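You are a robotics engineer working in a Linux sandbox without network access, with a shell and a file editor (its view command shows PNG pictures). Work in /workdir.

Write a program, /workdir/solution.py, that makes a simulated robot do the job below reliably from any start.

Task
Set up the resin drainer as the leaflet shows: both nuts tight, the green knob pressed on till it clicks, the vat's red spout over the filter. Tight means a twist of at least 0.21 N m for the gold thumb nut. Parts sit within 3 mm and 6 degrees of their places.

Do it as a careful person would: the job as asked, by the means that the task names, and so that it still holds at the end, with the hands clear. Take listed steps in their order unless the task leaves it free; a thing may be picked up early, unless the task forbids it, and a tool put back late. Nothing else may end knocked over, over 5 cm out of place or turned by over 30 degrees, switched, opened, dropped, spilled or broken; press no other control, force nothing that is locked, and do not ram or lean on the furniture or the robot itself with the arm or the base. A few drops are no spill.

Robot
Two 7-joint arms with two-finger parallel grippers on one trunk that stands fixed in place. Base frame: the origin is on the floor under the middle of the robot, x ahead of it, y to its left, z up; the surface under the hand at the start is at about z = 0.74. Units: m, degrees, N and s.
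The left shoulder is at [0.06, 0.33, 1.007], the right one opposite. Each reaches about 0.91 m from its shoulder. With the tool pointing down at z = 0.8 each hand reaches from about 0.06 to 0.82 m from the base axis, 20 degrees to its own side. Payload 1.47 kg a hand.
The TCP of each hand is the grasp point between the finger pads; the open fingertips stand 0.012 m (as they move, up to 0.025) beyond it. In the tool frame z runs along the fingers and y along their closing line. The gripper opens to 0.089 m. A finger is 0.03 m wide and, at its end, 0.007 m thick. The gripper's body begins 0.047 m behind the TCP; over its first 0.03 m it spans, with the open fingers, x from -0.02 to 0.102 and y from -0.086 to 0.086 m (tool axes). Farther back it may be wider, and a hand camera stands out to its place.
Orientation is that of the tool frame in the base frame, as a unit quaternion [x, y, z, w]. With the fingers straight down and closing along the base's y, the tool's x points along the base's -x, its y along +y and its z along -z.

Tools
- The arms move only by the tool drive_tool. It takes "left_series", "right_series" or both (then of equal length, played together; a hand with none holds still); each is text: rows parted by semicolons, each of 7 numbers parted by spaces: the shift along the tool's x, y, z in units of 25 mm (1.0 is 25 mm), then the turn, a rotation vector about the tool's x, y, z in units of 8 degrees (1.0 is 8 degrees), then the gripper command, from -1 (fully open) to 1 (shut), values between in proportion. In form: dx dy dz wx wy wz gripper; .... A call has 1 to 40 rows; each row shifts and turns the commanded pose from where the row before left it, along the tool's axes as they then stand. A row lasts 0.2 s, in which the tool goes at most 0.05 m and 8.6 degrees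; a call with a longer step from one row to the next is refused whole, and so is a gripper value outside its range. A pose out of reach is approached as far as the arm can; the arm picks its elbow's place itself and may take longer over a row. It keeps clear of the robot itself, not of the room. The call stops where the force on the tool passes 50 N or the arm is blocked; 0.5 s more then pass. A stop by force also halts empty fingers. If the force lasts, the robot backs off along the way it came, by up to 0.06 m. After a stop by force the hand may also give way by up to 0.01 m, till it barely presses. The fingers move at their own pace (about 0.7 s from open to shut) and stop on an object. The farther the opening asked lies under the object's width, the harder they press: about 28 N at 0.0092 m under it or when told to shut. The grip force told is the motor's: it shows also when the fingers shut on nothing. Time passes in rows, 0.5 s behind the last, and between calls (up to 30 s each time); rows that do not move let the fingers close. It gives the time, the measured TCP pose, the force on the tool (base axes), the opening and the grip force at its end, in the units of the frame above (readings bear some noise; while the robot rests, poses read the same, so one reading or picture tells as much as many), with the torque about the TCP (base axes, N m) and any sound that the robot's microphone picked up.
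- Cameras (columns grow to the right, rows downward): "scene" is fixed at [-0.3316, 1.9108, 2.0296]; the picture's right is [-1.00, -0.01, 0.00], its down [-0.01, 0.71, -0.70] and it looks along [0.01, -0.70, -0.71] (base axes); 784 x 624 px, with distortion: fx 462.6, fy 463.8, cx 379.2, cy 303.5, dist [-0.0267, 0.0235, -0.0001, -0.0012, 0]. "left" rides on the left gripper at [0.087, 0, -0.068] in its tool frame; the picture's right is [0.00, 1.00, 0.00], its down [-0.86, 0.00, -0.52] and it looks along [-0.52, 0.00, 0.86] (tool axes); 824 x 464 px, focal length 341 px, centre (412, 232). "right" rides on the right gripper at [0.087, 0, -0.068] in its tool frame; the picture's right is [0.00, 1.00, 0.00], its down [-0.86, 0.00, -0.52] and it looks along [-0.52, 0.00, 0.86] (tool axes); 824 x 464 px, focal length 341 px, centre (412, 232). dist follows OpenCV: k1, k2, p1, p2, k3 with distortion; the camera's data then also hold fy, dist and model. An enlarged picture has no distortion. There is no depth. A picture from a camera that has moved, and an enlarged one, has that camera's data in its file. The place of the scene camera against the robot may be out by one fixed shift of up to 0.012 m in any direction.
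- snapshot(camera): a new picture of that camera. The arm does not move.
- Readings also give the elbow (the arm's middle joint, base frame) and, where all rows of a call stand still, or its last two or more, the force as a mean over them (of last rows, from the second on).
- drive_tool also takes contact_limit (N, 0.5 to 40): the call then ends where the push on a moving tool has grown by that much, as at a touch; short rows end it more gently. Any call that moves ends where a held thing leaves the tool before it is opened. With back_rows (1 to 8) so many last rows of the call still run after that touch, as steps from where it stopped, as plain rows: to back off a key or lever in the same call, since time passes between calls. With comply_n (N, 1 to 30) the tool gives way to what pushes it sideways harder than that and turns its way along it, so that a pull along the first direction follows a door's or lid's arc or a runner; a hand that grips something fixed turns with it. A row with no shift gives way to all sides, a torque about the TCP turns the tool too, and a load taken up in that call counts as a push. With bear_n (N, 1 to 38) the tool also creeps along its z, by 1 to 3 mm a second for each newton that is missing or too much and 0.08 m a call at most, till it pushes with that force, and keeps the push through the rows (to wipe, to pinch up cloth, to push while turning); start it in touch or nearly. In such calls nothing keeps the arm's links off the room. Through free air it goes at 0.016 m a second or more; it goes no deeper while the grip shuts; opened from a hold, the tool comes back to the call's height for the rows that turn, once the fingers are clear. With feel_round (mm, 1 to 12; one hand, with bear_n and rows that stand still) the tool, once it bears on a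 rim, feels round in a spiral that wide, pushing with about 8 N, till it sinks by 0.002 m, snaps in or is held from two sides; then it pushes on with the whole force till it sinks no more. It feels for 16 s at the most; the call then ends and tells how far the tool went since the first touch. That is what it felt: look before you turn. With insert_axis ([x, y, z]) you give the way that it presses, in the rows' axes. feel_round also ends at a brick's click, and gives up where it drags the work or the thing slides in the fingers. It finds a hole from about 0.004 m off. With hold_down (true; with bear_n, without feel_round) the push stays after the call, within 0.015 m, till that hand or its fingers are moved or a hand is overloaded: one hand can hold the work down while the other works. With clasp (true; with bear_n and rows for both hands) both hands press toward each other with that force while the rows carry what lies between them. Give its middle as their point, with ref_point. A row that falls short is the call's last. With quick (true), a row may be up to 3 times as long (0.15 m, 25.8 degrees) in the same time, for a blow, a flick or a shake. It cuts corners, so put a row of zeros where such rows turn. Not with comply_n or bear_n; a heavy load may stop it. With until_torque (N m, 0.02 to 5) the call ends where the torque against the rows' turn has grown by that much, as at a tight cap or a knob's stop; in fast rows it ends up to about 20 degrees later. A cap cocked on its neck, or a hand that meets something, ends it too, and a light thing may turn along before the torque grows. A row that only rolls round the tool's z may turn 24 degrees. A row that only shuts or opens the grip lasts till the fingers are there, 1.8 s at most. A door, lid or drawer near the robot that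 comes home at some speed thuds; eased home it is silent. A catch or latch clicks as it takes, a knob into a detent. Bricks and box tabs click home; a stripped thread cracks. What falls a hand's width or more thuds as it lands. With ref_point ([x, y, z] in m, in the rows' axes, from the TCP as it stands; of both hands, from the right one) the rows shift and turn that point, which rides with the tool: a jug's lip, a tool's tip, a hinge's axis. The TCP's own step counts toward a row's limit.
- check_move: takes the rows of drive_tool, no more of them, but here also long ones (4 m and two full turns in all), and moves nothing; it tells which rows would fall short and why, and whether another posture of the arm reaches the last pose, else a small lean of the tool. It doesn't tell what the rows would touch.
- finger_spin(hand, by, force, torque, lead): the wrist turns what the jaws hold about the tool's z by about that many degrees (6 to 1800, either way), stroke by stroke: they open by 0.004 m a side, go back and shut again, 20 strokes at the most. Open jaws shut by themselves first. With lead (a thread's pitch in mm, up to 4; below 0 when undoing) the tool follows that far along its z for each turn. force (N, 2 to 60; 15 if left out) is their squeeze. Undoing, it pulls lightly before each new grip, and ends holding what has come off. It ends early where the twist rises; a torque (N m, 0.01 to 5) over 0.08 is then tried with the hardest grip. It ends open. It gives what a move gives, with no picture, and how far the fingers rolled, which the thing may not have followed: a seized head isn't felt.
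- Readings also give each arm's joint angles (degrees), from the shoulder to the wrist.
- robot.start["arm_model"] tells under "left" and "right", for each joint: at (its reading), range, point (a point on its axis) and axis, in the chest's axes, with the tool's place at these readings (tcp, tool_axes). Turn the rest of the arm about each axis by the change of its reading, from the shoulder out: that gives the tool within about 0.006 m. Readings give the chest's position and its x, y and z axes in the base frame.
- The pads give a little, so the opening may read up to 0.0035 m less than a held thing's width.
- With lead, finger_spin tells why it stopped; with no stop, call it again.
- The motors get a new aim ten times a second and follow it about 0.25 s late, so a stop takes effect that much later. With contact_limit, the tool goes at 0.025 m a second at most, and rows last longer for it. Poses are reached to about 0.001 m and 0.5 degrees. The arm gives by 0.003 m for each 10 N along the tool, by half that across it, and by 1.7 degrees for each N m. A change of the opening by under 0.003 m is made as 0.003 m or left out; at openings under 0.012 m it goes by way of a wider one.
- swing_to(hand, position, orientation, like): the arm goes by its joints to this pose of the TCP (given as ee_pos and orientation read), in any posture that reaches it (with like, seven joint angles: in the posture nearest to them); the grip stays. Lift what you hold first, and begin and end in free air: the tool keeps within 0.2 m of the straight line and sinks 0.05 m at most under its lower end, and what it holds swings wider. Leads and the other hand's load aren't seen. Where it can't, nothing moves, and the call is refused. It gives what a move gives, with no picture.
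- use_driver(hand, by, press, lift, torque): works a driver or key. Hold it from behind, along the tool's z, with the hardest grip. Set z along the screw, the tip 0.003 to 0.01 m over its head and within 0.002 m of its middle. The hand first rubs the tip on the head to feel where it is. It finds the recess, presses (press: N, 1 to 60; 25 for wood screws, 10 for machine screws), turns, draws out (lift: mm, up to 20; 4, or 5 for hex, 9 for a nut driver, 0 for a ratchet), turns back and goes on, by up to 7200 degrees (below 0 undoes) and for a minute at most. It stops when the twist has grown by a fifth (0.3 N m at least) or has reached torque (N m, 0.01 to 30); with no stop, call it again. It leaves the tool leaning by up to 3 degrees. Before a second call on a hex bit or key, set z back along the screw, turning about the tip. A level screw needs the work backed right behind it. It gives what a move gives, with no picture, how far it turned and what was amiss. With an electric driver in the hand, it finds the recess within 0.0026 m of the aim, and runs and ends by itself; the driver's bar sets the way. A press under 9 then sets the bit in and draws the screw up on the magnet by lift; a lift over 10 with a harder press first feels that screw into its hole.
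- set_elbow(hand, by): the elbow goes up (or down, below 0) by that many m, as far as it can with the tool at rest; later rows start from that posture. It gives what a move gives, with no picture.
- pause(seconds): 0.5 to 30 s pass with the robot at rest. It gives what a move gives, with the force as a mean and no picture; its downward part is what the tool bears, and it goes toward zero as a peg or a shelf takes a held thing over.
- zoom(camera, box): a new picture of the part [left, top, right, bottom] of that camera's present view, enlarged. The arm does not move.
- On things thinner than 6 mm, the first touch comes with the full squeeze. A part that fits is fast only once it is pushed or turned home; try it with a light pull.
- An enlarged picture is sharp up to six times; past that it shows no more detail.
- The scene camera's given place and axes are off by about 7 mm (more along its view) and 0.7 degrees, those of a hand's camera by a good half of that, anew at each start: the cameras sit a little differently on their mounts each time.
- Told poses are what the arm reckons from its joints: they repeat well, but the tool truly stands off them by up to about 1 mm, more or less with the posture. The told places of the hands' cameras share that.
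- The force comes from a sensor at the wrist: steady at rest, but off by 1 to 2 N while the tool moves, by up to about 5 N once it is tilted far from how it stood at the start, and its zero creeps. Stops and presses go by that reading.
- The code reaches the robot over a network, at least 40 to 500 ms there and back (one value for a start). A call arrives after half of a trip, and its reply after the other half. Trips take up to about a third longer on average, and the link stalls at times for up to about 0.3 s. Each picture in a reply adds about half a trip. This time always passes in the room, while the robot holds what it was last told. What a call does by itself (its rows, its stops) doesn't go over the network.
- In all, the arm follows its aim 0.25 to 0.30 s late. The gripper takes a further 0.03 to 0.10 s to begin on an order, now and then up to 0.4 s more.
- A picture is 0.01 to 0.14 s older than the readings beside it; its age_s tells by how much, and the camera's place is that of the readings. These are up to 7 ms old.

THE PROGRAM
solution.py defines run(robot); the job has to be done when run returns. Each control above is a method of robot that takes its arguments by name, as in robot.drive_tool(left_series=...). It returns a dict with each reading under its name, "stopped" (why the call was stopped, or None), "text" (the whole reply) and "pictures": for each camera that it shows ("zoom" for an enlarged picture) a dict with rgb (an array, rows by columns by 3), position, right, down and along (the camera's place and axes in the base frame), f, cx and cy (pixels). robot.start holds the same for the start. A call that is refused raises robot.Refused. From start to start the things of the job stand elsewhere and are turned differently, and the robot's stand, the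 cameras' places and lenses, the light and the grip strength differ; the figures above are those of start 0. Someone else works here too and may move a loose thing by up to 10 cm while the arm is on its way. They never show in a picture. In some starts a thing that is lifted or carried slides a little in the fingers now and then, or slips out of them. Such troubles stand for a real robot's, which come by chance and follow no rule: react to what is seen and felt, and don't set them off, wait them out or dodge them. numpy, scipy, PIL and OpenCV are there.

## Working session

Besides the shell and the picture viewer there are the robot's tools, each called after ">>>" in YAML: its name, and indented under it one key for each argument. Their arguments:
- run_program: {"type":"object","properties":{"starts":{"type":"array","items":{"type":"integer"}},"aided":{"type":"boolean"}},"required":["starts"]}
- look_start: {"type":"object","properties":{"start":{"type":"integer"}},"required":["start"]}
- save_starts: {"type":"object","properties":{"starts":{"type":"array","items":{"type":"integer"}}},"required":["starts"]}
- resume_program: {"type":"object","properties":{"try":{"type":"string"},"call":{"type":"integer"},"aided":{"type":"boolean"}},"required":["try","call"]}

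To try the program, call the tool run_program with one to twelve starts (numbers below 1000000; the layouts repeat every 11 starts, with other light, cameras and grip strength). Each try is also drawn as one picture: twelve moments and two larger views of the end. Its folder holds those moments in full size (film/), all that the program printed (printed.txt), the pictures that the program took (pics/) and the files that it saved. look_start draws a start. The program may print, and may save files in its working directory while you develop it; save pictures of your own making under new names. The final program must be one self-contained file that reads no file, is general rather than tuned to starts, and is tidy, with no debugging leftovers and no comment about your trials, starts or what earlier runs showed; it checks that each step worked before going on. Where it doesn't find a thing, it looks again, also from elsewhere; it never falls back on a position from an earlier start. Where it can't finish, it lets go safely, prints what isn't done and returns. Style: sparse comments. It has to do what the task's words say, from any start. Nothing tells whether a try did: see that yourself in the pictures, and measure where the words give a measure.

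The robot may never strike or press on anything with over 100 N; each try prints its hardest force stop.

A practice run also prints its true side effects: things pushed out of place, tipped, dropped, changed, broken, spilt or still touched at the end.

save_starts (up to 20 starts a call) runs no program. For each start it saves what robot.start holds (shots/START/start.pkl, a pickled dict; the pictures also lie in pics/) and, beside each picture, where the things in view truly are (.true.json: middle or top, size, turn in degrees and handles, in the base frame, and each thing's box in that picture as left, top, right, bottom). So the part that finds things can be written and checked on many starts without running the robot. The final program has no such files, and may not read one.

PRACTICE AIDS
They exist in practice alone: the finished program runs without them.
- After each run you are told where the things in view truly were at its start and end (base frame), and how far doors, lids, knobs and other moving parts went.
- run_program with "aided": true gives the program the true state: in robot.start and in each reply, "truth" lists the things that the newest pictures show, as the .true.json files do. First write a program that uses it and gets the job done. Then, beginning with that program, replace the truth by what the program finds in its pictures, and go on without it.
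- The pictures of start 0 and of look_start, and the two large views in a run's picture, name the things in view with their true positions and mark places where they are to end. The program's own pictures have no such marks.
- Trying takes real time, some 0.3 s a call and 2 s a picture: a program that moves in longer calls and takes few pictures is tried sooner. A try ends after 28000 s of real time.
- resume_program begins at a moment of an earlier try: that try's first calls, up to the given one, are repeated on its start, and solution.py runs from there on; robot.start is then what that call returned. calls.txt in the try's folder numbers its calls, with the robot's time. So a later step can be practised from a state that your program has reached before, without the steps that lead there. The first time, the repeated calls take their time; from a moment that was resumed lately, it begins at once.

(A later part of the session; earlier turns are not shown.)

```bash
cd /workdir; ls; ls src dev runs; wc -l src/*; cat src/a_math.py src/b_kin.py
```

```text
dev
pics
runs
shots
solution.py
src
start0
dev:
S.pkl
build.py
bundle.py
exp0.py
kin0.py
lib0.py
load.py
mont.py
rect.py
s0.py
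shapes_p.py
truth.py

runs:
002_start0
003_start0
004_start0
005_start0
006_start0
007_start0
008_start0
009_start0
010_start0
011_start0
011_start1
011_start10
011_start2
011_start3
011_start4
011_start5
011_start6
011_start7
011_start8
011_start9

src:
a_math.py
b_kin.py
c_shape.py
d_parts.py
e_view.py
f_clear.py
g_plan.py
h_rig.py
  101 src/a_math.py
   87 src/b_kin.py
   86 src/c_shape.py
  143 src/d_parts.py
  108 src/e_view.py
   75 src/f_clear.py
  175 src/g_plan.py
   83 src/h_rig.py
  858 total
import cv2
import numpy as np
from scipy.sparse.csgraph import dijkstra
from scipy.spatial.transform import Rotation

HANDS = ("left", "right")
X, Y, Z = np.eye(3)


class Trouble(Exception):
    """A step went wrong; the caller looks again and retries."""


def other(hand):
    return HANDS[hand == "left"]


# ---------------------------------------------------------------- frames

def spin(i, j, degrees):
    a = np.radians(np.asarray(degrees, float))
    m = np.zeros(a.shape + (4, 4))
    m[...] = np.eye(4)
    m[..., i, i] = m[..., j, j] = np.cos(a)
    m[..., j, i] = np.sin(a)
    m[..., i, j] = -np.sin(a)
    return m


def rot_x(degrees):
    return spin(1, 2, degrees)


def rot_y(degrees):
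    return spin(2, 0, degrees)


def rot_z(degrees):
    return spin(0, 1, degrees)


def shift(x=0.0, y=0.0, z=0.0):
    x, y, z = np.broadcast_arrays(x, y, z)
    m = np.zeros(x.shape + (4, 4))
    m[...] = np.eye(4)
    m[..., 0, 3], m[..., 1, 3], m[..., 2, 3] = x, y, z
    return m


def frame(position, axes):
    m = np.eye(4)
    m[:3, :3], m[:3, 3] = axes, position
    return m


def twist(v):
    return frame(v[:3], Rotation.from_rotvec(v[3:]).as_matrix())


def inverse(m):
    return np.linalg.inv(m)


def apply(m, points):
    return points @ np.swapaxes(m[..., :3, :3], -1, -2) + m[..., None, :3, 3]


def unit(v):
    return v / np.maximum(np.linalg.norm(v, axis=-1, keepdims=True), 1e-12)


def wrap(degrees, period=360.0):
    return (degrees + period / 2) % period - period / 2


def heading(m):
    return np.degrees(np.arctan2(m[1, 0], m[0, 0]))


def lean(m):
    return np.degrees(np.arccos(np.clip(m[2, 2], -1, 1)))


def turn_between(a, b):
    return Rotation.from_matrix(a[:3, :3].T @ b[:3, :3]).as_rotvec()


def apart(a, b):
    return np.linalg.norm(a[:3, 3] - b[:3, 3])


def blend(a, b, s):
    turned = a[:3, :3] @ Rotation.from_rotvec(turn_between(a, b) * s).as_matrix()
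    return frame(a[:3, 3] * (1 - s) + b[:3, 3] * s, turned)


def hand_down(yaw=0.0, pitch=0.0):
    """Tool pointing down, its camera facing toward yaw; pitch lifts the fingers that way."""
    return rot_z(yaw) @ rot_y(180.0 - np.asarray(pitch, float))


# ---------------------------------------------------------------- arm kinematics

class Chain:
    """A Z-Y-Z shoulder, an offset elbow and an offset wrist, measured from the arm model."""

    def __init__(self, model, chest):
        move, points, axes = chest, [], []
        for point, axis, at in zip(model["point"], model["axis"], model["at"]):
            point, axis = np.array(point), unit(np.array(axis))
            points.append(apply(move, point[None])[0])
            axes.append(move[:3, :3] @ axis)
            turn = Rotation.from_rotvec(-np.radians(at) * axis).as_matrix()
            move = move @ frame(point - turn @ point, turn)
        tcp = apply(move, np.array([model["tcp"]]))[0]
        flat = np.array([1.0, 0.0, 1.0])
        self.shoulder = points[0]
        self.upper = (points[3] - points[0]) * flat
        self.fore = (points[5] - points[3]) * flat
        self.hand = (tcp - points[5]) * flat
        self.sign = np.sign(np.sum(axes, axis=1))
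        self.low, self.high = np.array(model["range"]).T

    def links(self, q):
        """Frames of upper arm, forearm, wrist and tool."""
        q = np.moveaxis(np.asarray(q, float) * self.sign, -1, 0)
        upper = shift(*self.shoulder) @ rot_z(q[0]) @ rot_y(q[1]) @ rot_z(q[2])
        fore = upper @ shift(*self.upper) @ rot_y(q[3])
        wrist = fore @ shift(*self.fore) @ rot_z(q[4]) @ rot_y(q[5])
        return upper, fore, wrist, wrist @ shift(*self.hand) @ rot_z(q[6] + 180.0)

    def tool(self, q):
        return self.links(q)[3]

    def room(self, q):
        return np.minimum(q - self.low, self.high - q).min(axis=-1)

    def solve(self, poses, step=6.0, margin=8.0):
        """All postures for the poses, by a sweep of the last joint: (pose index, joints)."""
        rolls = np.arange(self.low[6] + margin, self.high[6] - margin, step)
        index, roll = (a.ravel() for a in np.meshgrid(np.arange(len(poses)), rolls, indexing="ij"))
        wrist = (poses[index] @ rot_z(-roll - 180.0) @ shift(*-self.hand))[:, :3]
        line = wrist[:, :, 3] - self.shoulder
        a, b = np.linalg.norm(self.upper), np.linalg.norm(self.fore)
        bend = ((line ** 2).sum(1) - a * a - b * b) / (2 * a * b)
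        index, roll, wrist, line, bend = (v[np.abs(bend) < 0.998] for v in (index, roll, wrist, line, bend))
        elbow = np.degrees(np.arccos(bend) + np.arctan2(self.upper[0], self.upper[2])
                           - np.arctan2(self.fore[0], self.fore[2]))
        bent = rot_y(elbow)[:, :3, :3]
        v, n, hinge = unit(self.upper + bent @ self.fore), unit(line), wrist[:, :, 1]
        w = np.cross(Y, v)
        along = (n * hinge).sum(1)
        e1 = unit(hinge - n * along[:, None])
        cos = -(bent[:, :, 2] * v).sum(1) * along / ((bent[:, :, 2] * w).sum(1) * (e1 * hinge).sum(1) + 1e-12)
        found = []
        for side in (1, -1):
            m = e1 * cos[:, None] + side * np.cross(n, e1) * np.sqrt(np.maximum(1 - cos ** 2, 0))[:, None]
            upper = np.stack([n, m, np.cross(n, m)], 2) @ np.stack([v, w, np.cross(v, w)], 1)
            rest = np.swapaxes(upper @ bent, 1, 2) @ wrist[:, :, :3]
            for s in (1, -1):
                q = np.stack([np.arctan2(s * upper[:, 1, 2], s * upper[:, 0, 2]),
                              s * np.arccos(np.clip(upper[:, 2, 2], -1, 1)),
                              np.arctan2(s * upper[:, 2, 1], -s * upper[:, 2, 0]), np.radians(elbow),
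                              np.arctan2(-rest[:, 0, 1], rest[:, 1, 1]),
                              np.arctan2(-rest[:, 2, 0], rest[:, 2, 2]), np.radians(roll)], 1)
                q = np.degrees(q) * self.sign
                good = (np.abs(cos) <= 1) & (self.room(q) >= margin)
                found.append((index[good], q[good]))
        return np.concatenate([f[0] for f in found]), np.concatenate([f[1] for f in found])

    def follow(self, q, poses, rounds=4):
        """Least joint motion to nearby poses, as the arm does it: (joints, what is left in m)."""
        q = np.array(q, float)
        for k in range(rounds + 1):
            upper, fore, wrist, tool = self.links(q)
            error = np.concatenate([poses[:, :3, 3] - tool[:, :3, 3], 0.5 * np.cross(
                tool[:, :3, :3], poses[:, :3, :3], axis=1).sum(2)], 1)
            if k == rounds:
                return q, np.linalg.norm(error * [1, 1, 1, 0.2, 0.2, 0.2], axis=1)
            second = rot_z(q[:, 0] * self.sign[0])
            axes = np.stack([m[:, :3, i] for m, i in (
                (second, 2), (second, 1), (upper, 2), (fore, 1), (fore, 2), (wrist, 1), (wrist, 2))], 1)
            points = np.stack([m[:, :3, 3] for m in (upper, upper, upper, fore, wrist, wrist, tool)], 1)
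            jt = np.concatenate([np.cross(axes, tool[:, None, :3, 3] - points), axes], 2)
            step = jt @ np.linalg.solve(np.swapaxes(jt, 1, 2) @ jt + 2e-5 * np.eye(6), error[..., None])
            q += np.degrees(np.clip(step[..., 0], -0.3, 0.3)) * self.sign
```

```bash
cd /workdir; cat src/c_shape.py src/d_parts.py
```

```text
# ---------------------------------------------------------------- shapes (built in mm, kept in m)

def loop(outline, z):
    outline = np.asarray(outline, float)
    return np.column_stack([outline, np.full(len(outline), z)])


def oblong(dx, dy):
    return np.array([[1, 1], [-1, 1], [-1, -1], [1, -1]]) * [dx / 2, dy / 2]


def lathe(*profile, at=(0, 0), sides=36):
    """Surface through (radius, z) points, listed outward and upward from the underside."""
    a = np.arange(sides) * 2 * np.pi / sides
    return np.array([loop(r * np.column_stack([np.cos(a), np.sin(a)]) + at, z) for r, z in profile])


def stack(*profile, at=(0, 0)):
    """The same through (dx, dy, z) rectangles."""
    return np.array([loop(oblong(dx, dy) + at, z) for dx, dy, z in profile])


def prism(outline, low, high):
    middle = np.zeros_like(outline, float) + np.mean(outline, axis=0)
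    return np.array([loop(middle, low), loop(outline, low), loop(outline, high), loop(middle, high)])


def brick(dx, dy, low, high, at=(0, 0)):
    return prism(oblong(dx, dy) + at, low, high)


def slab(outline_yz, x, thickness):
    return np.roll(prism(np.array(outline_yz, float), x - thickness / 2, x + thickness / 2), 1, axis=2)


class Mesh:
    """Triangles to hide things with, and the edges that may show in a picture."""

    def __init__(self, *pieces):
        triangles, edges, sides = [], [], []
        for a in pieces:
            a = a / 1000.0
            b = np.roll(a, -1, axis=1)
            normal = unit(np.cross(b[1:] - a[:-1], a[1:] - b[:-1]))
            triangles += [np.stack([a[:-1], b[:-1], b[1:]], 2), np.stack([a[:-1], b[1:], a[1:]], 2)]
            edges += [np.stack([a[1:-1], b[1:-1]], 2), np.stack([a[:-1], a[1:]], 2)]
            sides += [np.stack([normal[:-1], normal[1:]], 2), np.stack([np.roll(normal, 1, axis=1), normal], 2)]
        triangles, self.edges, self.sides = (np.concatenate([v.reshape(-1, *v.shape[2:]) for v in group])
                                             for group in (triangles, edges, sides))
        normals = np.cross(triangles[:, 1] - triangles[:, 0], triangles[:, 2] - triangles[:, 0])
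        areas = np.linalg.norm(normals, axis=1)
        self.triangles, self.normals, self.areas = triangles[areas > 1e-9], unit(normals[areas > 1e-9]), areas[areas > 1e-9]
        self.sharp = (self.sides[:, 0] * self.sides[:, 1]).sum(1) < 0.9
        self.points = np.unique(self.triangles.reshape(-1, 3).round(5), axis=0)
        self.middle = (self.points.min(0) + self.points.max(0)) / 2
        self.radius = np.linalg.norm(self.points - self.middle, axis=1).max()

    def facing(self, eye):
        """Triangles that face the eye and edges that show to it."""
        front = ((eye - self.edges[:, :1]) * self.sides).sum(2) > 0
        shown = (front[:, 0] != front[:, 1]) | (self.sharp & front[:, 0])
        return self.triangles[((eye - self.triangles[:, 0]) * self.normals).sum(1) > 0], np.flatnonzero(shown)

    def scatter(self, count):
        """Points spread evenly over the surface, and their normals."""
        k = np.arange(count) + 0.5
        i = np.searchsorted(np.cumsum(self.areas) / self.areas.sum(), k / count)
        u, v = np.sqrt(k * 0.7548777 % 1)[:, None], (k * 0.5698403 % 1)[:, None]
        t = self.triangles[i]
        return t[:, 0] * (1 - u) + t[:, 1] * u * (1 - v) + t[:, 2] * u * v, self.normals[i]


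def fingertip(opening):
    """How far the fingertips stand beyond the TCP."""
    return 0.055 * np.sqrt(1 - ((opening - 0.018) / 0.11) ** 2) - 0.030


def finger_mesh(opening, grow=0.0):
    w, tip, pieces = opening * 500, fingertip(opening) * 1000, []
    for s in (1, -1):
        pieces += [brick(30 + 2 * grow, 7 + 2 * grow, tip - 42, tip + grow, (0, s * (w + 3.5))),
                   brick(30 + 2 * grow, 14 + 2 * grow, tip - 42, tip - 10 + grow, (0, s * (w + 7))),
                   brick(30 + 2 * grow, 28 + 2 * grow, tip - 64, tip - 42 + grow, (0, s * (w + 11)))]
    return Mesh(*pieces)


# ---------------------------------------------------------------- the kit

def box(dx, dy, low, high, at=(0, 0), corner=0.0, under=np.eye(4)):
    """A solid to keep clear of: (pose, half sizes and corner radius)."""
    return (under @ shift(at[0] / 1000, at[1] / 1000, (low + high) / 2000),
            np.array([dx / 2, dy / 2, (high - low) / 2, corner]) / 1000)


def drum(radius, low, high, at=(0, 0)):
    return box(2 * radius, 2 * radius, low, high, at, radius)


def mm(x=0.0, y=0.0, z=0.0):
    return shift(x / 1000, y / 1000, z / 1000)


class Grip:
    """A way to hold a part: the tool's pose in the part's frame once the fingers are shut on it."""

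    def __init__(self, width, low, tilt, cost=0.0, at=np.eye(4), beyond=18.0):
        self.width, self.tilt = width / 1000, tilt
        self.cost = cost + abs(tilt) / 30
        sin = np.sin(np.radians(tilt))
        tips = mm(beyond * sin, 0, low + 15 * abs(sin)) @ hand_down(0, tilt)
        self.pose = at @ tips @ shift(0, 0, -fingertip(self.width))


def grips(width, low, tilts, cost=0.0, **place):
    return [Grip(width, low, tilt, cost, **place) for tilt in tilts]


class Part:
    """symmetry: how many turns about z look alike. rests: its poses on the bench, upright first."""

    def __init__(self, colours, mesh, solids, symmetry=1, holds=(), rests=()):
        self.colours, self.mesh, self.solids = colours, mesh, solids
        self.symmetry, self.grips = symmetry, list(holds)
        self.round = symmetry > 4
        self.rests = [np.eye(4)]
        for turn in rests:
            middle = turn[:3, :3] @ mesh.middle
            self.rests.append(shift(-middle[0], -middle[1], -apply(turn, mesh.points)[:, 2].min()) @ turn)
        self.skin = mesh.scatter(160)[0]


def hole(radius, z, at):
    return lathe((radius + 0.5, z), (radius, z), (radius, z - 3), at=at)


def socket(dx, dy, inner_x, inner_y, top, at):
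    return stack((0, 0, 14), (dx, dy, 14), (dx, dy, top), (inner_x, inner_y, top), (inner_x, inner_y, 14), at=at)


def ring(outer, inner, top, at):
    return lathe((0, 14), (outer, 14), (outer, top), (inner, top), (inner, 14), at=at)


SLOT, PEG, BOTTLE_RING, SPINDLE_RING = (-118, -40), (-66, -56), (0, -40), (100, -40)
SOCKETS = ((-92, 40), (92, 40))
BLOCK_HOLES = ((-85, 45), (-20, 45))
RAMP = mm(0, -60.0, 9.4) @ rot_x(25)
ROUND = 24
TILTS = (0, 15, -15, 30, -30, 45, -45, -55, 65, -65, -78, 90, -90)
MILD = (0, 15, -15, 30, -30, 45, -45)
ON_SIDE, HEAD_DOWN = rot_y(-90), rot_y(180)

PARTS = {
    "base": Part(("slate",), Mesh(
        brick(280, 160, 0, 14), socket(16, 62, 5.1, 51, 42, SLOT),
        lathe((0, 14), (13, 14), (13, 23), (0, 23), at=PEG), ring(32, 28.5, 26, BOTTLE_RING),
        ring(30, 16.1, 30, SPINDLE_RING), *[socket(32, 32, 20.5, 20.5, 36, at) for at in SOCKETS]),
        [box(280, 160, 0, 14), box(16, 62, 12, 42, SLOT), drum(13, 12, 23, PEG), drum(32, 12, 26, BOTTLE_RING),
         drum(30, 12, 30, SPINDLE_RING), *[box(32, 32, 12, 36, at) for at in SOCKETS]]),
    "block": Part(("wood",), Mesh(
        brick(250, 150, 0, 34), hole(28, 34, (15, -38)), hole(10.4, 34, (-80, -38)), hole(17, 34, (45, 45))),
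        [box(250, 150, 0, 34)]),
    "scraper": Part(("orange",), Mesh(
        stack((0, 0, 0), (4, 50, 0), (4, 50, 35), (4, 22, 54), (0, 0, 54)), brick(10.5, 21, 54, 123.5)),
        [box(4, 50, 0, 54), box(12, 22, 54, 124)], 2,
        grips(12, 84, TILTS, at=rot_z(90)) + grips(22, 84, MILD, 1.5), [rot_y(-92.7)]),
    "cap": Part(("red",), Mesh(lathe((0, 0), (16.5, 0), (16.5, 18.2), (0, 18.2))),
                [drum(16.5, 0, 18.2)], ROUND, grips(33, 3.5, TILTS), [ON_SIDE, HEAD_DOWN]),
    "spindle": Part(("wood",), Mesh(lathe((0, 0), (16, 0), (16, 128), (6, 128), (6, 141), (0, 141))),
                    [drum(16, 0, 128), drum(6, 128, 141)], ROUND,
                    grips(32, 88, TILTS, beyond=12) + grips(32, 58, (65, 90, 115, -65, -90), 1, beyond=12),
                    [ON_SIDE]),
    "bottle": Part(("black", "white"), Mesh(
        lathe((0, 0), (27, 0), (27, 70), (13.5, 80), (13.5, 100), (10.1, 100), (10.1, 60))),
        [drum(27, 0, 72), drum(20, 72, 78), drum(13.5, 78, 100)], ROUND,
        grips(54, 42, TILTS) + grips(27, 82, TILTS, 0.8), [ON_SIDE]),
    "funnel": Part(("blue",), Mesh(lathe(
        (0, 0), (8.8, 0), (8.8, 18), (15, 18), (15, 21.3), (11.5, 21.3), (30, 45.2), (30, 55.2), (27.6, 55.2),
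        (27.6, 46), (8, 21))),
        [drum(9, 0, 18), drum(15, 18, 27), drum(21, 27, 34), drum(26, 34, 40), drum(30, 40, 55)], ROUND,
        grips(60, 38, TILTS), [rot_y(-65), HEAD_DOWN]),
    "roll": Part(("white",), Mesh(lathe((17.4, 0), (29, 0), (29, 110), (17.4, 110), (17.4, 0))),
                 [drum(29, 0, 110)], ROUND, grips(58, 72, TILTS) + grips(58, 42, (65, 90, -65, -90), 1), [ON_SIDE]),
    "knob": Part(("lime",), Mesh(lathe((0, 0), (21, 0), (21, 12), (19, 16), (0, 16))),
                 [drum(21, 0, 16)], ROUND, grips(42, 3.5, TILTS), [HEAD_DOWN, ON_SIDE]),
    "filter": Part(("pink",), Mesh(lathe(
        (0, 0), (10, 0), (24, 18), (26.7, 18), (26.7, 27), (30, 27), (30, 38), (24.4, 38), (24.4, 18), (0, 5))),
        [drum(18, 0, 10), drum(27, 10, 27), drum(30, 27, 38)], ROUND, grips(60, 29, TILTS),
        [rot_y(-47), HEAD_DOWN]),
    "post": Part(("any",), Mesh(brick(19.5, 19.5, 0, 162), lathe((0, 162), (3.2, 162), (3.2, 183.5), (0, 183.5), sides=18)),
                 [box(20, 20, 0, 162), drum(4, 162, 184)], 4,
                 grips(20, 126, TILTS, beyond=7) + grips(20, 70, (65, 90, 115, -65, -90), 1, beyond=7), [ON_SIDE]),
    "cradle": Part(("yellow",), Mesh(brick(214, 36, 0, 7.3), *[piece for s in (1, -1) for piece in (
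        hole(4.5, 7.3, (s * 92, 0)), brick(5, 27, 7.3, 55, (s * 49.5, 0)),
        slab([(-60, 0), (45, 0), (45, 58.3), (-60, 9.4)], s * 28.5, 13),
        slab([(-74, 0), (-60, 0), (-60, 9.4), (-65.8, 20), (-74, 18.5)], s * 28.5, 13))]),
        [box(214, 36, 0, 7.3)] + [solid for s in (1, -1) for solid in (
            box(5, 27, 0, 55, (s * 49.5, 0)), box(13, 14, 0, 20, (s * 28.5, -67)),
            box(13, 35, 0, 25, (s * 28.5, -42.5)), box(13, 35, 0, 42, (s * 28.5, -7.5)),
            box(13, 35, 0, 58, (s * 28.5, 27.5)))], 1,
        [grip for yaw in (90, 270) for grip in grips(70, 14, MILD, at=mm(0, 32) @ rot_z(yaw), beyond=0)]
        + [grip for yaw in (0, 180) for grip in grips(36, 2.5, (0,), 1.0, at=rot_z(yaw))]
        + [grip for yaw in (90, 270) for s in (1, -1)
           for grip in grips(13, 22, MILD, 1.5, at=mm(s * 28.5, 30) @ rot_z(yaw), beyond=0)]),
    "nut": Part(("gold",), Mesh(lathe((4.2, 0), (13.75, 0), (13.75, 14), (4.2, 14), (4.2, 0))),
                [drum(14, 0, 14)], ROUND, grips(27.3, 3, TILTS), [ON_SIDE]),
    "vat": Part(("black", "slate"), Mesh(
        stack((0, 0, 0), (92, 140, 0), (92, 140, 27), (68, 116, 27), (68, 116, 3.3), (0, 0, 3.3)),
        brick(26, 13, 13, 19, (0, -76.5))),
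        [box(92, 140, 0, 3.3), box(26, 13, 12, 22, (0, -76.5))]
        + [box(12, 140, 0, 27, (s * 40, 0)) for s in (1, -1)] + [box(92, 12, 0, 27, (0, s * 64)) for s in (1, -1)], 1,
        [grip for yaw in (0, 180) for grip in grips(12, 7, (0, 15, -15), 0.5, at=mm(0, 64) @ rot_z(yaw), beyond=0)]
        + [grip for yaw in (90, 270) for s in (1, -1) for y in (30, 0, -30)
           for grip in grips(12, 7, (0, 25, -25, 45, -45, 55, -55), at=mm(s * 40, y) @ rot_z(yaw), beyond=0)],
        [HEAD_DOWN]),
    "leaflet": Part(("white",), Mesh(slab([(-97, 0), (-93, 0), (41, 264), (37, 266)], 0, 420)),
                    [box(430, 20, 0, 305, under=mm(0, -95) @ rot_x(-27)), box(430, 200, 0, 25),
                     box(430, 130, 0, 140, (0, 35))]),
}


def kind(name):
    return name.rstrip("12")


def part(name):
    return PARTS[kind(name)]
```

```bash
cd /workdir; cat src/e_view.py src/f_clear.py
```

```text
# ---------------------------------------------------------------- pictures and edge fitting

class View:
    """One picture of a hand camera. mount is that camera's correction, shared by all its pictures."""

    def __init__(self, picture, hand, mount, tool, opening):
        self.hand, self.mount, self.tool, self.opening = hand, mount, tool, opening
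        self.told = frame(picture["position"], Rotation.from_matrix(np.column_stack(
            [picture["right"], picture["down"], picture["along"]])).as_matrix())
        self.f, self.centre = picture["f"], np.array([picture["cx"], picture["cy"]]) - 0.5
        self.rgb = picture["rgb"]
        self.size = np.array(self.rgb.shape[1::-1])
        smooth = cv2.GaussianBlur(self.rgb.astype(np.float32), (0, 0), 0.8)
        self.tone = np.sqrt(smooth + 8.0)
        self.fingers = finger_mesh(opening, 1.5)

    @property
    def camera(self):
        return self.told @ self.mount

    def project(self, points):
        camera = self.camera
        local = (points - camera[:3, 3]) @ camera[:3, :3]
        return self.f * local[..., :2] / np.maximum(local[..., 2:], 1e-3) + self.centre, local[..., 2]

    def inside(self, uv, border=0):
        return ((uv >= border) & (uv <= self.size - 1 - border)).all(-1)

    def eye(self, pose):
        return (inverse(pose) @ self.camera)[:3, 3]

    def hidden(self, points, bodies):
        """Which points lie behind the fingers or one of the (mesh, pose) bodies."""
        uv, depth = self.project(points)
        out = np.zeros(len(points), bool)
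        for mesh, pose in [(self.fingers, self.tool), *bodies]:
            t, z = self.project(apply(pose, mesh.facing(self.eye(pose))[0]))
            t, z = t[z.min(1) > 0.005], z[z.min(1) > 0.005]
            if not len(t):
                continue
            near = np.flatnonzero(~out & ((uv >= t.min((0, 1))) & (uv <= t.max((0, 1)))).all(1))
            corners = np.concatenate([t, np.ones((len(t), 3, 1))], 2)
            flat = np.abs(np.linalg.det(corners)) < 1e-3
            if not len(near) or flat.all():
                continue
            weights = np.linalg.inv(corners[~flat]).transpose(2, 1, 0).astype(np.float32)
            w = np.column_stack([uv[near], np.ones(len(near))]).astype(np.float32) @ weights
            i, j = np.nonzero(w.min(0) >= 0)
            surface = 1 / (w[:, i, j].T / z[~flat][j]).sum(1)
            out[near[i[surface < depth[near[i]] - 0.002]]] = True
        return out

    def sample(self, image, uv):
        uv = uv.astype(np.float32)
        return cv2.remap(image, uv[..., 0], uv[..., 1], cv2.INTER_LINEAR, borderMode=cv2.BORDER_REPLICATE)


class Outline:
    """Points on the edges that a body shows in a view, and the contrast met across each."""

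    def __init__(self, view, mesh, pose, others, count=400):
        self.view = view
        shown = mesh.facing(view.eye(pose))[1]
        uv, depth = view.project(apply(pose, mesh.edges[shown]))
        length = np.linalg.norm(uv[:, 1] - uv[:, 0], axis=1) * (depth.min(1) > 0.03)
        total = np.concatenate([[0], np.cumsum(length)])
        marks = np.arange(1.0, total[-1], max(3.0, total[-1] / count / 2))
        k = np.searchsorted(total, marks) - 1
        self.edge, self.share = shown[k], ((marks - total[k]) / length[k])[:, None]
        self.along = unit(uv[k, 1] - uv[k, 0])
        self.local = mesh.edges[self.edge, 0] * (1 - self.share) + mesh.edges[self.edge, 1] * self.share
        world = apply(pose, self.local)
        keep = view.inside(view.project(world)[0], 4) & ~view.hidden(world, [(mesh, pose), *others])
        self.portion = keep.mean() if len(keep) else 0.0
        self.edge, self.share, self.along, self.local = (
            v[keep] for v in (self.edge, self.share, self.along, self.local))
        self.across = self.along[:, ::-1] * [1, -1]

    def scan(self, pose, reach):
        """Read the contrast up to reach (m) to both sides of the edges at this pose."""
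        view, camera = self.view, self.view.camera
        self.world = apply(pose, self.local)
        uv, depth = view.project(self.world)
        self.scale = view.f / depth
        self.pixels = int(np.clip(reach * np.median(self.scale), 3, 70))
        steps = np.arange(-self.pixels - 1, self.pixels + 2)[:, None]
        line = uv[:, None] + steps * self.across[:, None]
        profile = sum(view.sample(view.tone, line + s * self.along[:, None]) for s in (-1.5, 0, 1.5)) / 3
        self.contrast = np.linalg.norm(profile[:, 2:] - profile[:, :-2], axis=2) * view.inside(line[:, 1:-1], 1)
        tilt = -(self.across * (uv - view.centre)).sum(1) / view.f
        self.slope = np.column_stack([self.across, tilt]) @ camera[:3, :3].T * self.scale[:, None]

    def jacobian(self, origin):
        """Pixels across each edge per shift and turn of the body about origin."""
        return np.hstack([self.slope, np.cross(self.world - origin, self.slope)])

    def nearest(self):
        """Offset (pixels) of the best edge near each point, and a weight for it."""
        c, rows = self.contrast, np.arange(len(self.contrast))
        offsets = np.arange(1, c.shape[1] - 1) - self.pixels
        peak = (c[:, 1:-1] >= c[:, :-2]) & (c[:, 1:-1] > c[:, 2:])
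        score = peak * np.sqrt(c[:, 1:-1]) * np.exp(-(offsets / self.pixels) ** 2)
        k = score.argmax(1)
        a, b, d = c[rows, k], c[rows, k + 1], c[rows, k + 2]
        found = offsets[k] + np.clip(0.5 * (a - d) / np.minimum(a - 2 * b + d, -1e-6), -0.5, 0.5)
        return found, np.clip((b - 0.2) / 0.5, 0, 1) * peak[rows, k]


# ---------------------------------------------------------------- clearance

BENCH = 0.74
WIDEST = 0.0888


def gripper_balls(opening):
    """Balls (x, y, z, radius) round the gripper in the tool frame, with the margin each needs."""
    w, tip = opening * 500, fingertip(opening) * 1000
    knee = np.array([np.interp(w, (0, 13.5, 29, 44.5), v) for v in ((41, 54, 66, 76), (-48, -52, -62, -73))])
    balls = [(x, y, z, 29) for x in (-4, 12) for y in (-28, 0, 28) for z in (-72,)]
    balls += [(0, y, z, 44) for y in (-16, 16) for z in (-100, -130)]
    balls += [(-42, 0, -103, 27), (50, 0, -112, 22), (70, 0, -100, 20), (90, 0, -86, 29)]
    for s in (1, -1):
        balls += [(x, s * (w + 3.5), tip - 3.5, 5) for x in (-11.5, -4, 4, 11.5)]
        balls += [(x, s * (w + 6.5), tip - z, 8.5) for x in (-9, 0, 9) for z in (15, 26, 37)]
        for t in (0, 1 / 3, 2 / 3, 1):
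            y, z = (1 - t) * np.array([w + 8, tip - 50]) + t * knee
            balls.append((0, s * y, z, 15))
        balls.append((0, s * (knee[0] + 35) / 2, knee[1] / 2 - 45, 18))
    return np.array(balls) / 1000


ARM_BALLS = [np.array(balls) / 1000 for balls in (
    [(0, 0, 110, 80), (10, 0, 200, 75), (52, 0, 293, 95)],
    [(-55, 0, 50, 80), (-77, 0, 130, 65), (-77, 0, 200, 65), (-77, 0, 270, 75), (-77, 0, 342, 80)],
    [(-45, 0, 0, 65), (-76, 0, -25, 55), (-76, 0, 30, 55), (-76, 0, 80, 50)])]


def carried(poses, balls):
    """The balls, put at each of the poses."""
    centres = apply(poses, balls[:, :3])
    return np.concatenate([centres, np.broadcast_to(balls[:, 3:], centres.shape[:-1] + (1,))], -1)


def arm_balls(links):
    return np.concatenate([carried(link, balls) for link, balls in zip(links, ARM_BALLS)], -2)


def ball_gaps(a, b):
    """Least gap between two sets of balls, for each leading index."""
    d = np.linalg.norm(a[..., :, None, :3] - b[..., None, :, :3], axis=-1)
    return (d - a[..., :, None, 3] - b[..., None, :, 3]).min((-1, -2))


class Obstacle:
    FAR = 0.04

    def __init__(self, solids, pose=np.eye(4)):
        self.solids = [(inverse(pose @ at), size) for at, size in solids]
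        signs = np.array(np.meshgrid(*[(-1, 1)] * 3)).reshape(3, -1).T
        corners = np.concatenate([apply(pose @ at, signs * size[:3]) for at, size in solids])
        self.low, self.high = corners.min(0) - self.FAR, corners.max(0) + self.FAR

    def gaps(self, balls):
        """Least gap to each set of balls (sets by balls by 4), up to FAR."""
        near = np.ones(balls.shape[:2], bool)
        for k in range(3):
            near &= (balls[..., k] + balls[..., 3] > self.low[k]) & (balls[..., k] - balls[..., 3] < self.high[k])
        out = np.full(near.shape, self.FAR)
        near_balls = balls[near]
        least = np.full(len(near_balls), self.FAR)
        for into, size in self.solids if len(near_balls) else ():
            x, y, z = (np.abs(apply(into, near_balls[:, :3])) - size[:3] + [size[3], size[3], 0]).T
            side = np.hypot(np.maximum(x, 0), np.maximum(y, 0)) + np.minimum(np.maximum(x, y), 0) - size[3]
            d = np.hypot(np.maximum(side, 0), np.maximum(z, 0)) + np.minimum(np.maximum(side, z), 0)
            least = np.minimum(least, d - near_balls[:, 3])
        out[near] = least
        return out.min(1)


def trunk(chains):
    """The robot's own stand."""
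    solids = [drum(90, 0, 1420, (-50, 0)), box(300, 200, 1350, 1650, (0, 0)), box(260, 860, 560, 760, (30, 0))]
    return Obstacle(solids + [drum(80, 700, 1080, chain.shoulder[:2] * 1000) for chain in chains])
```

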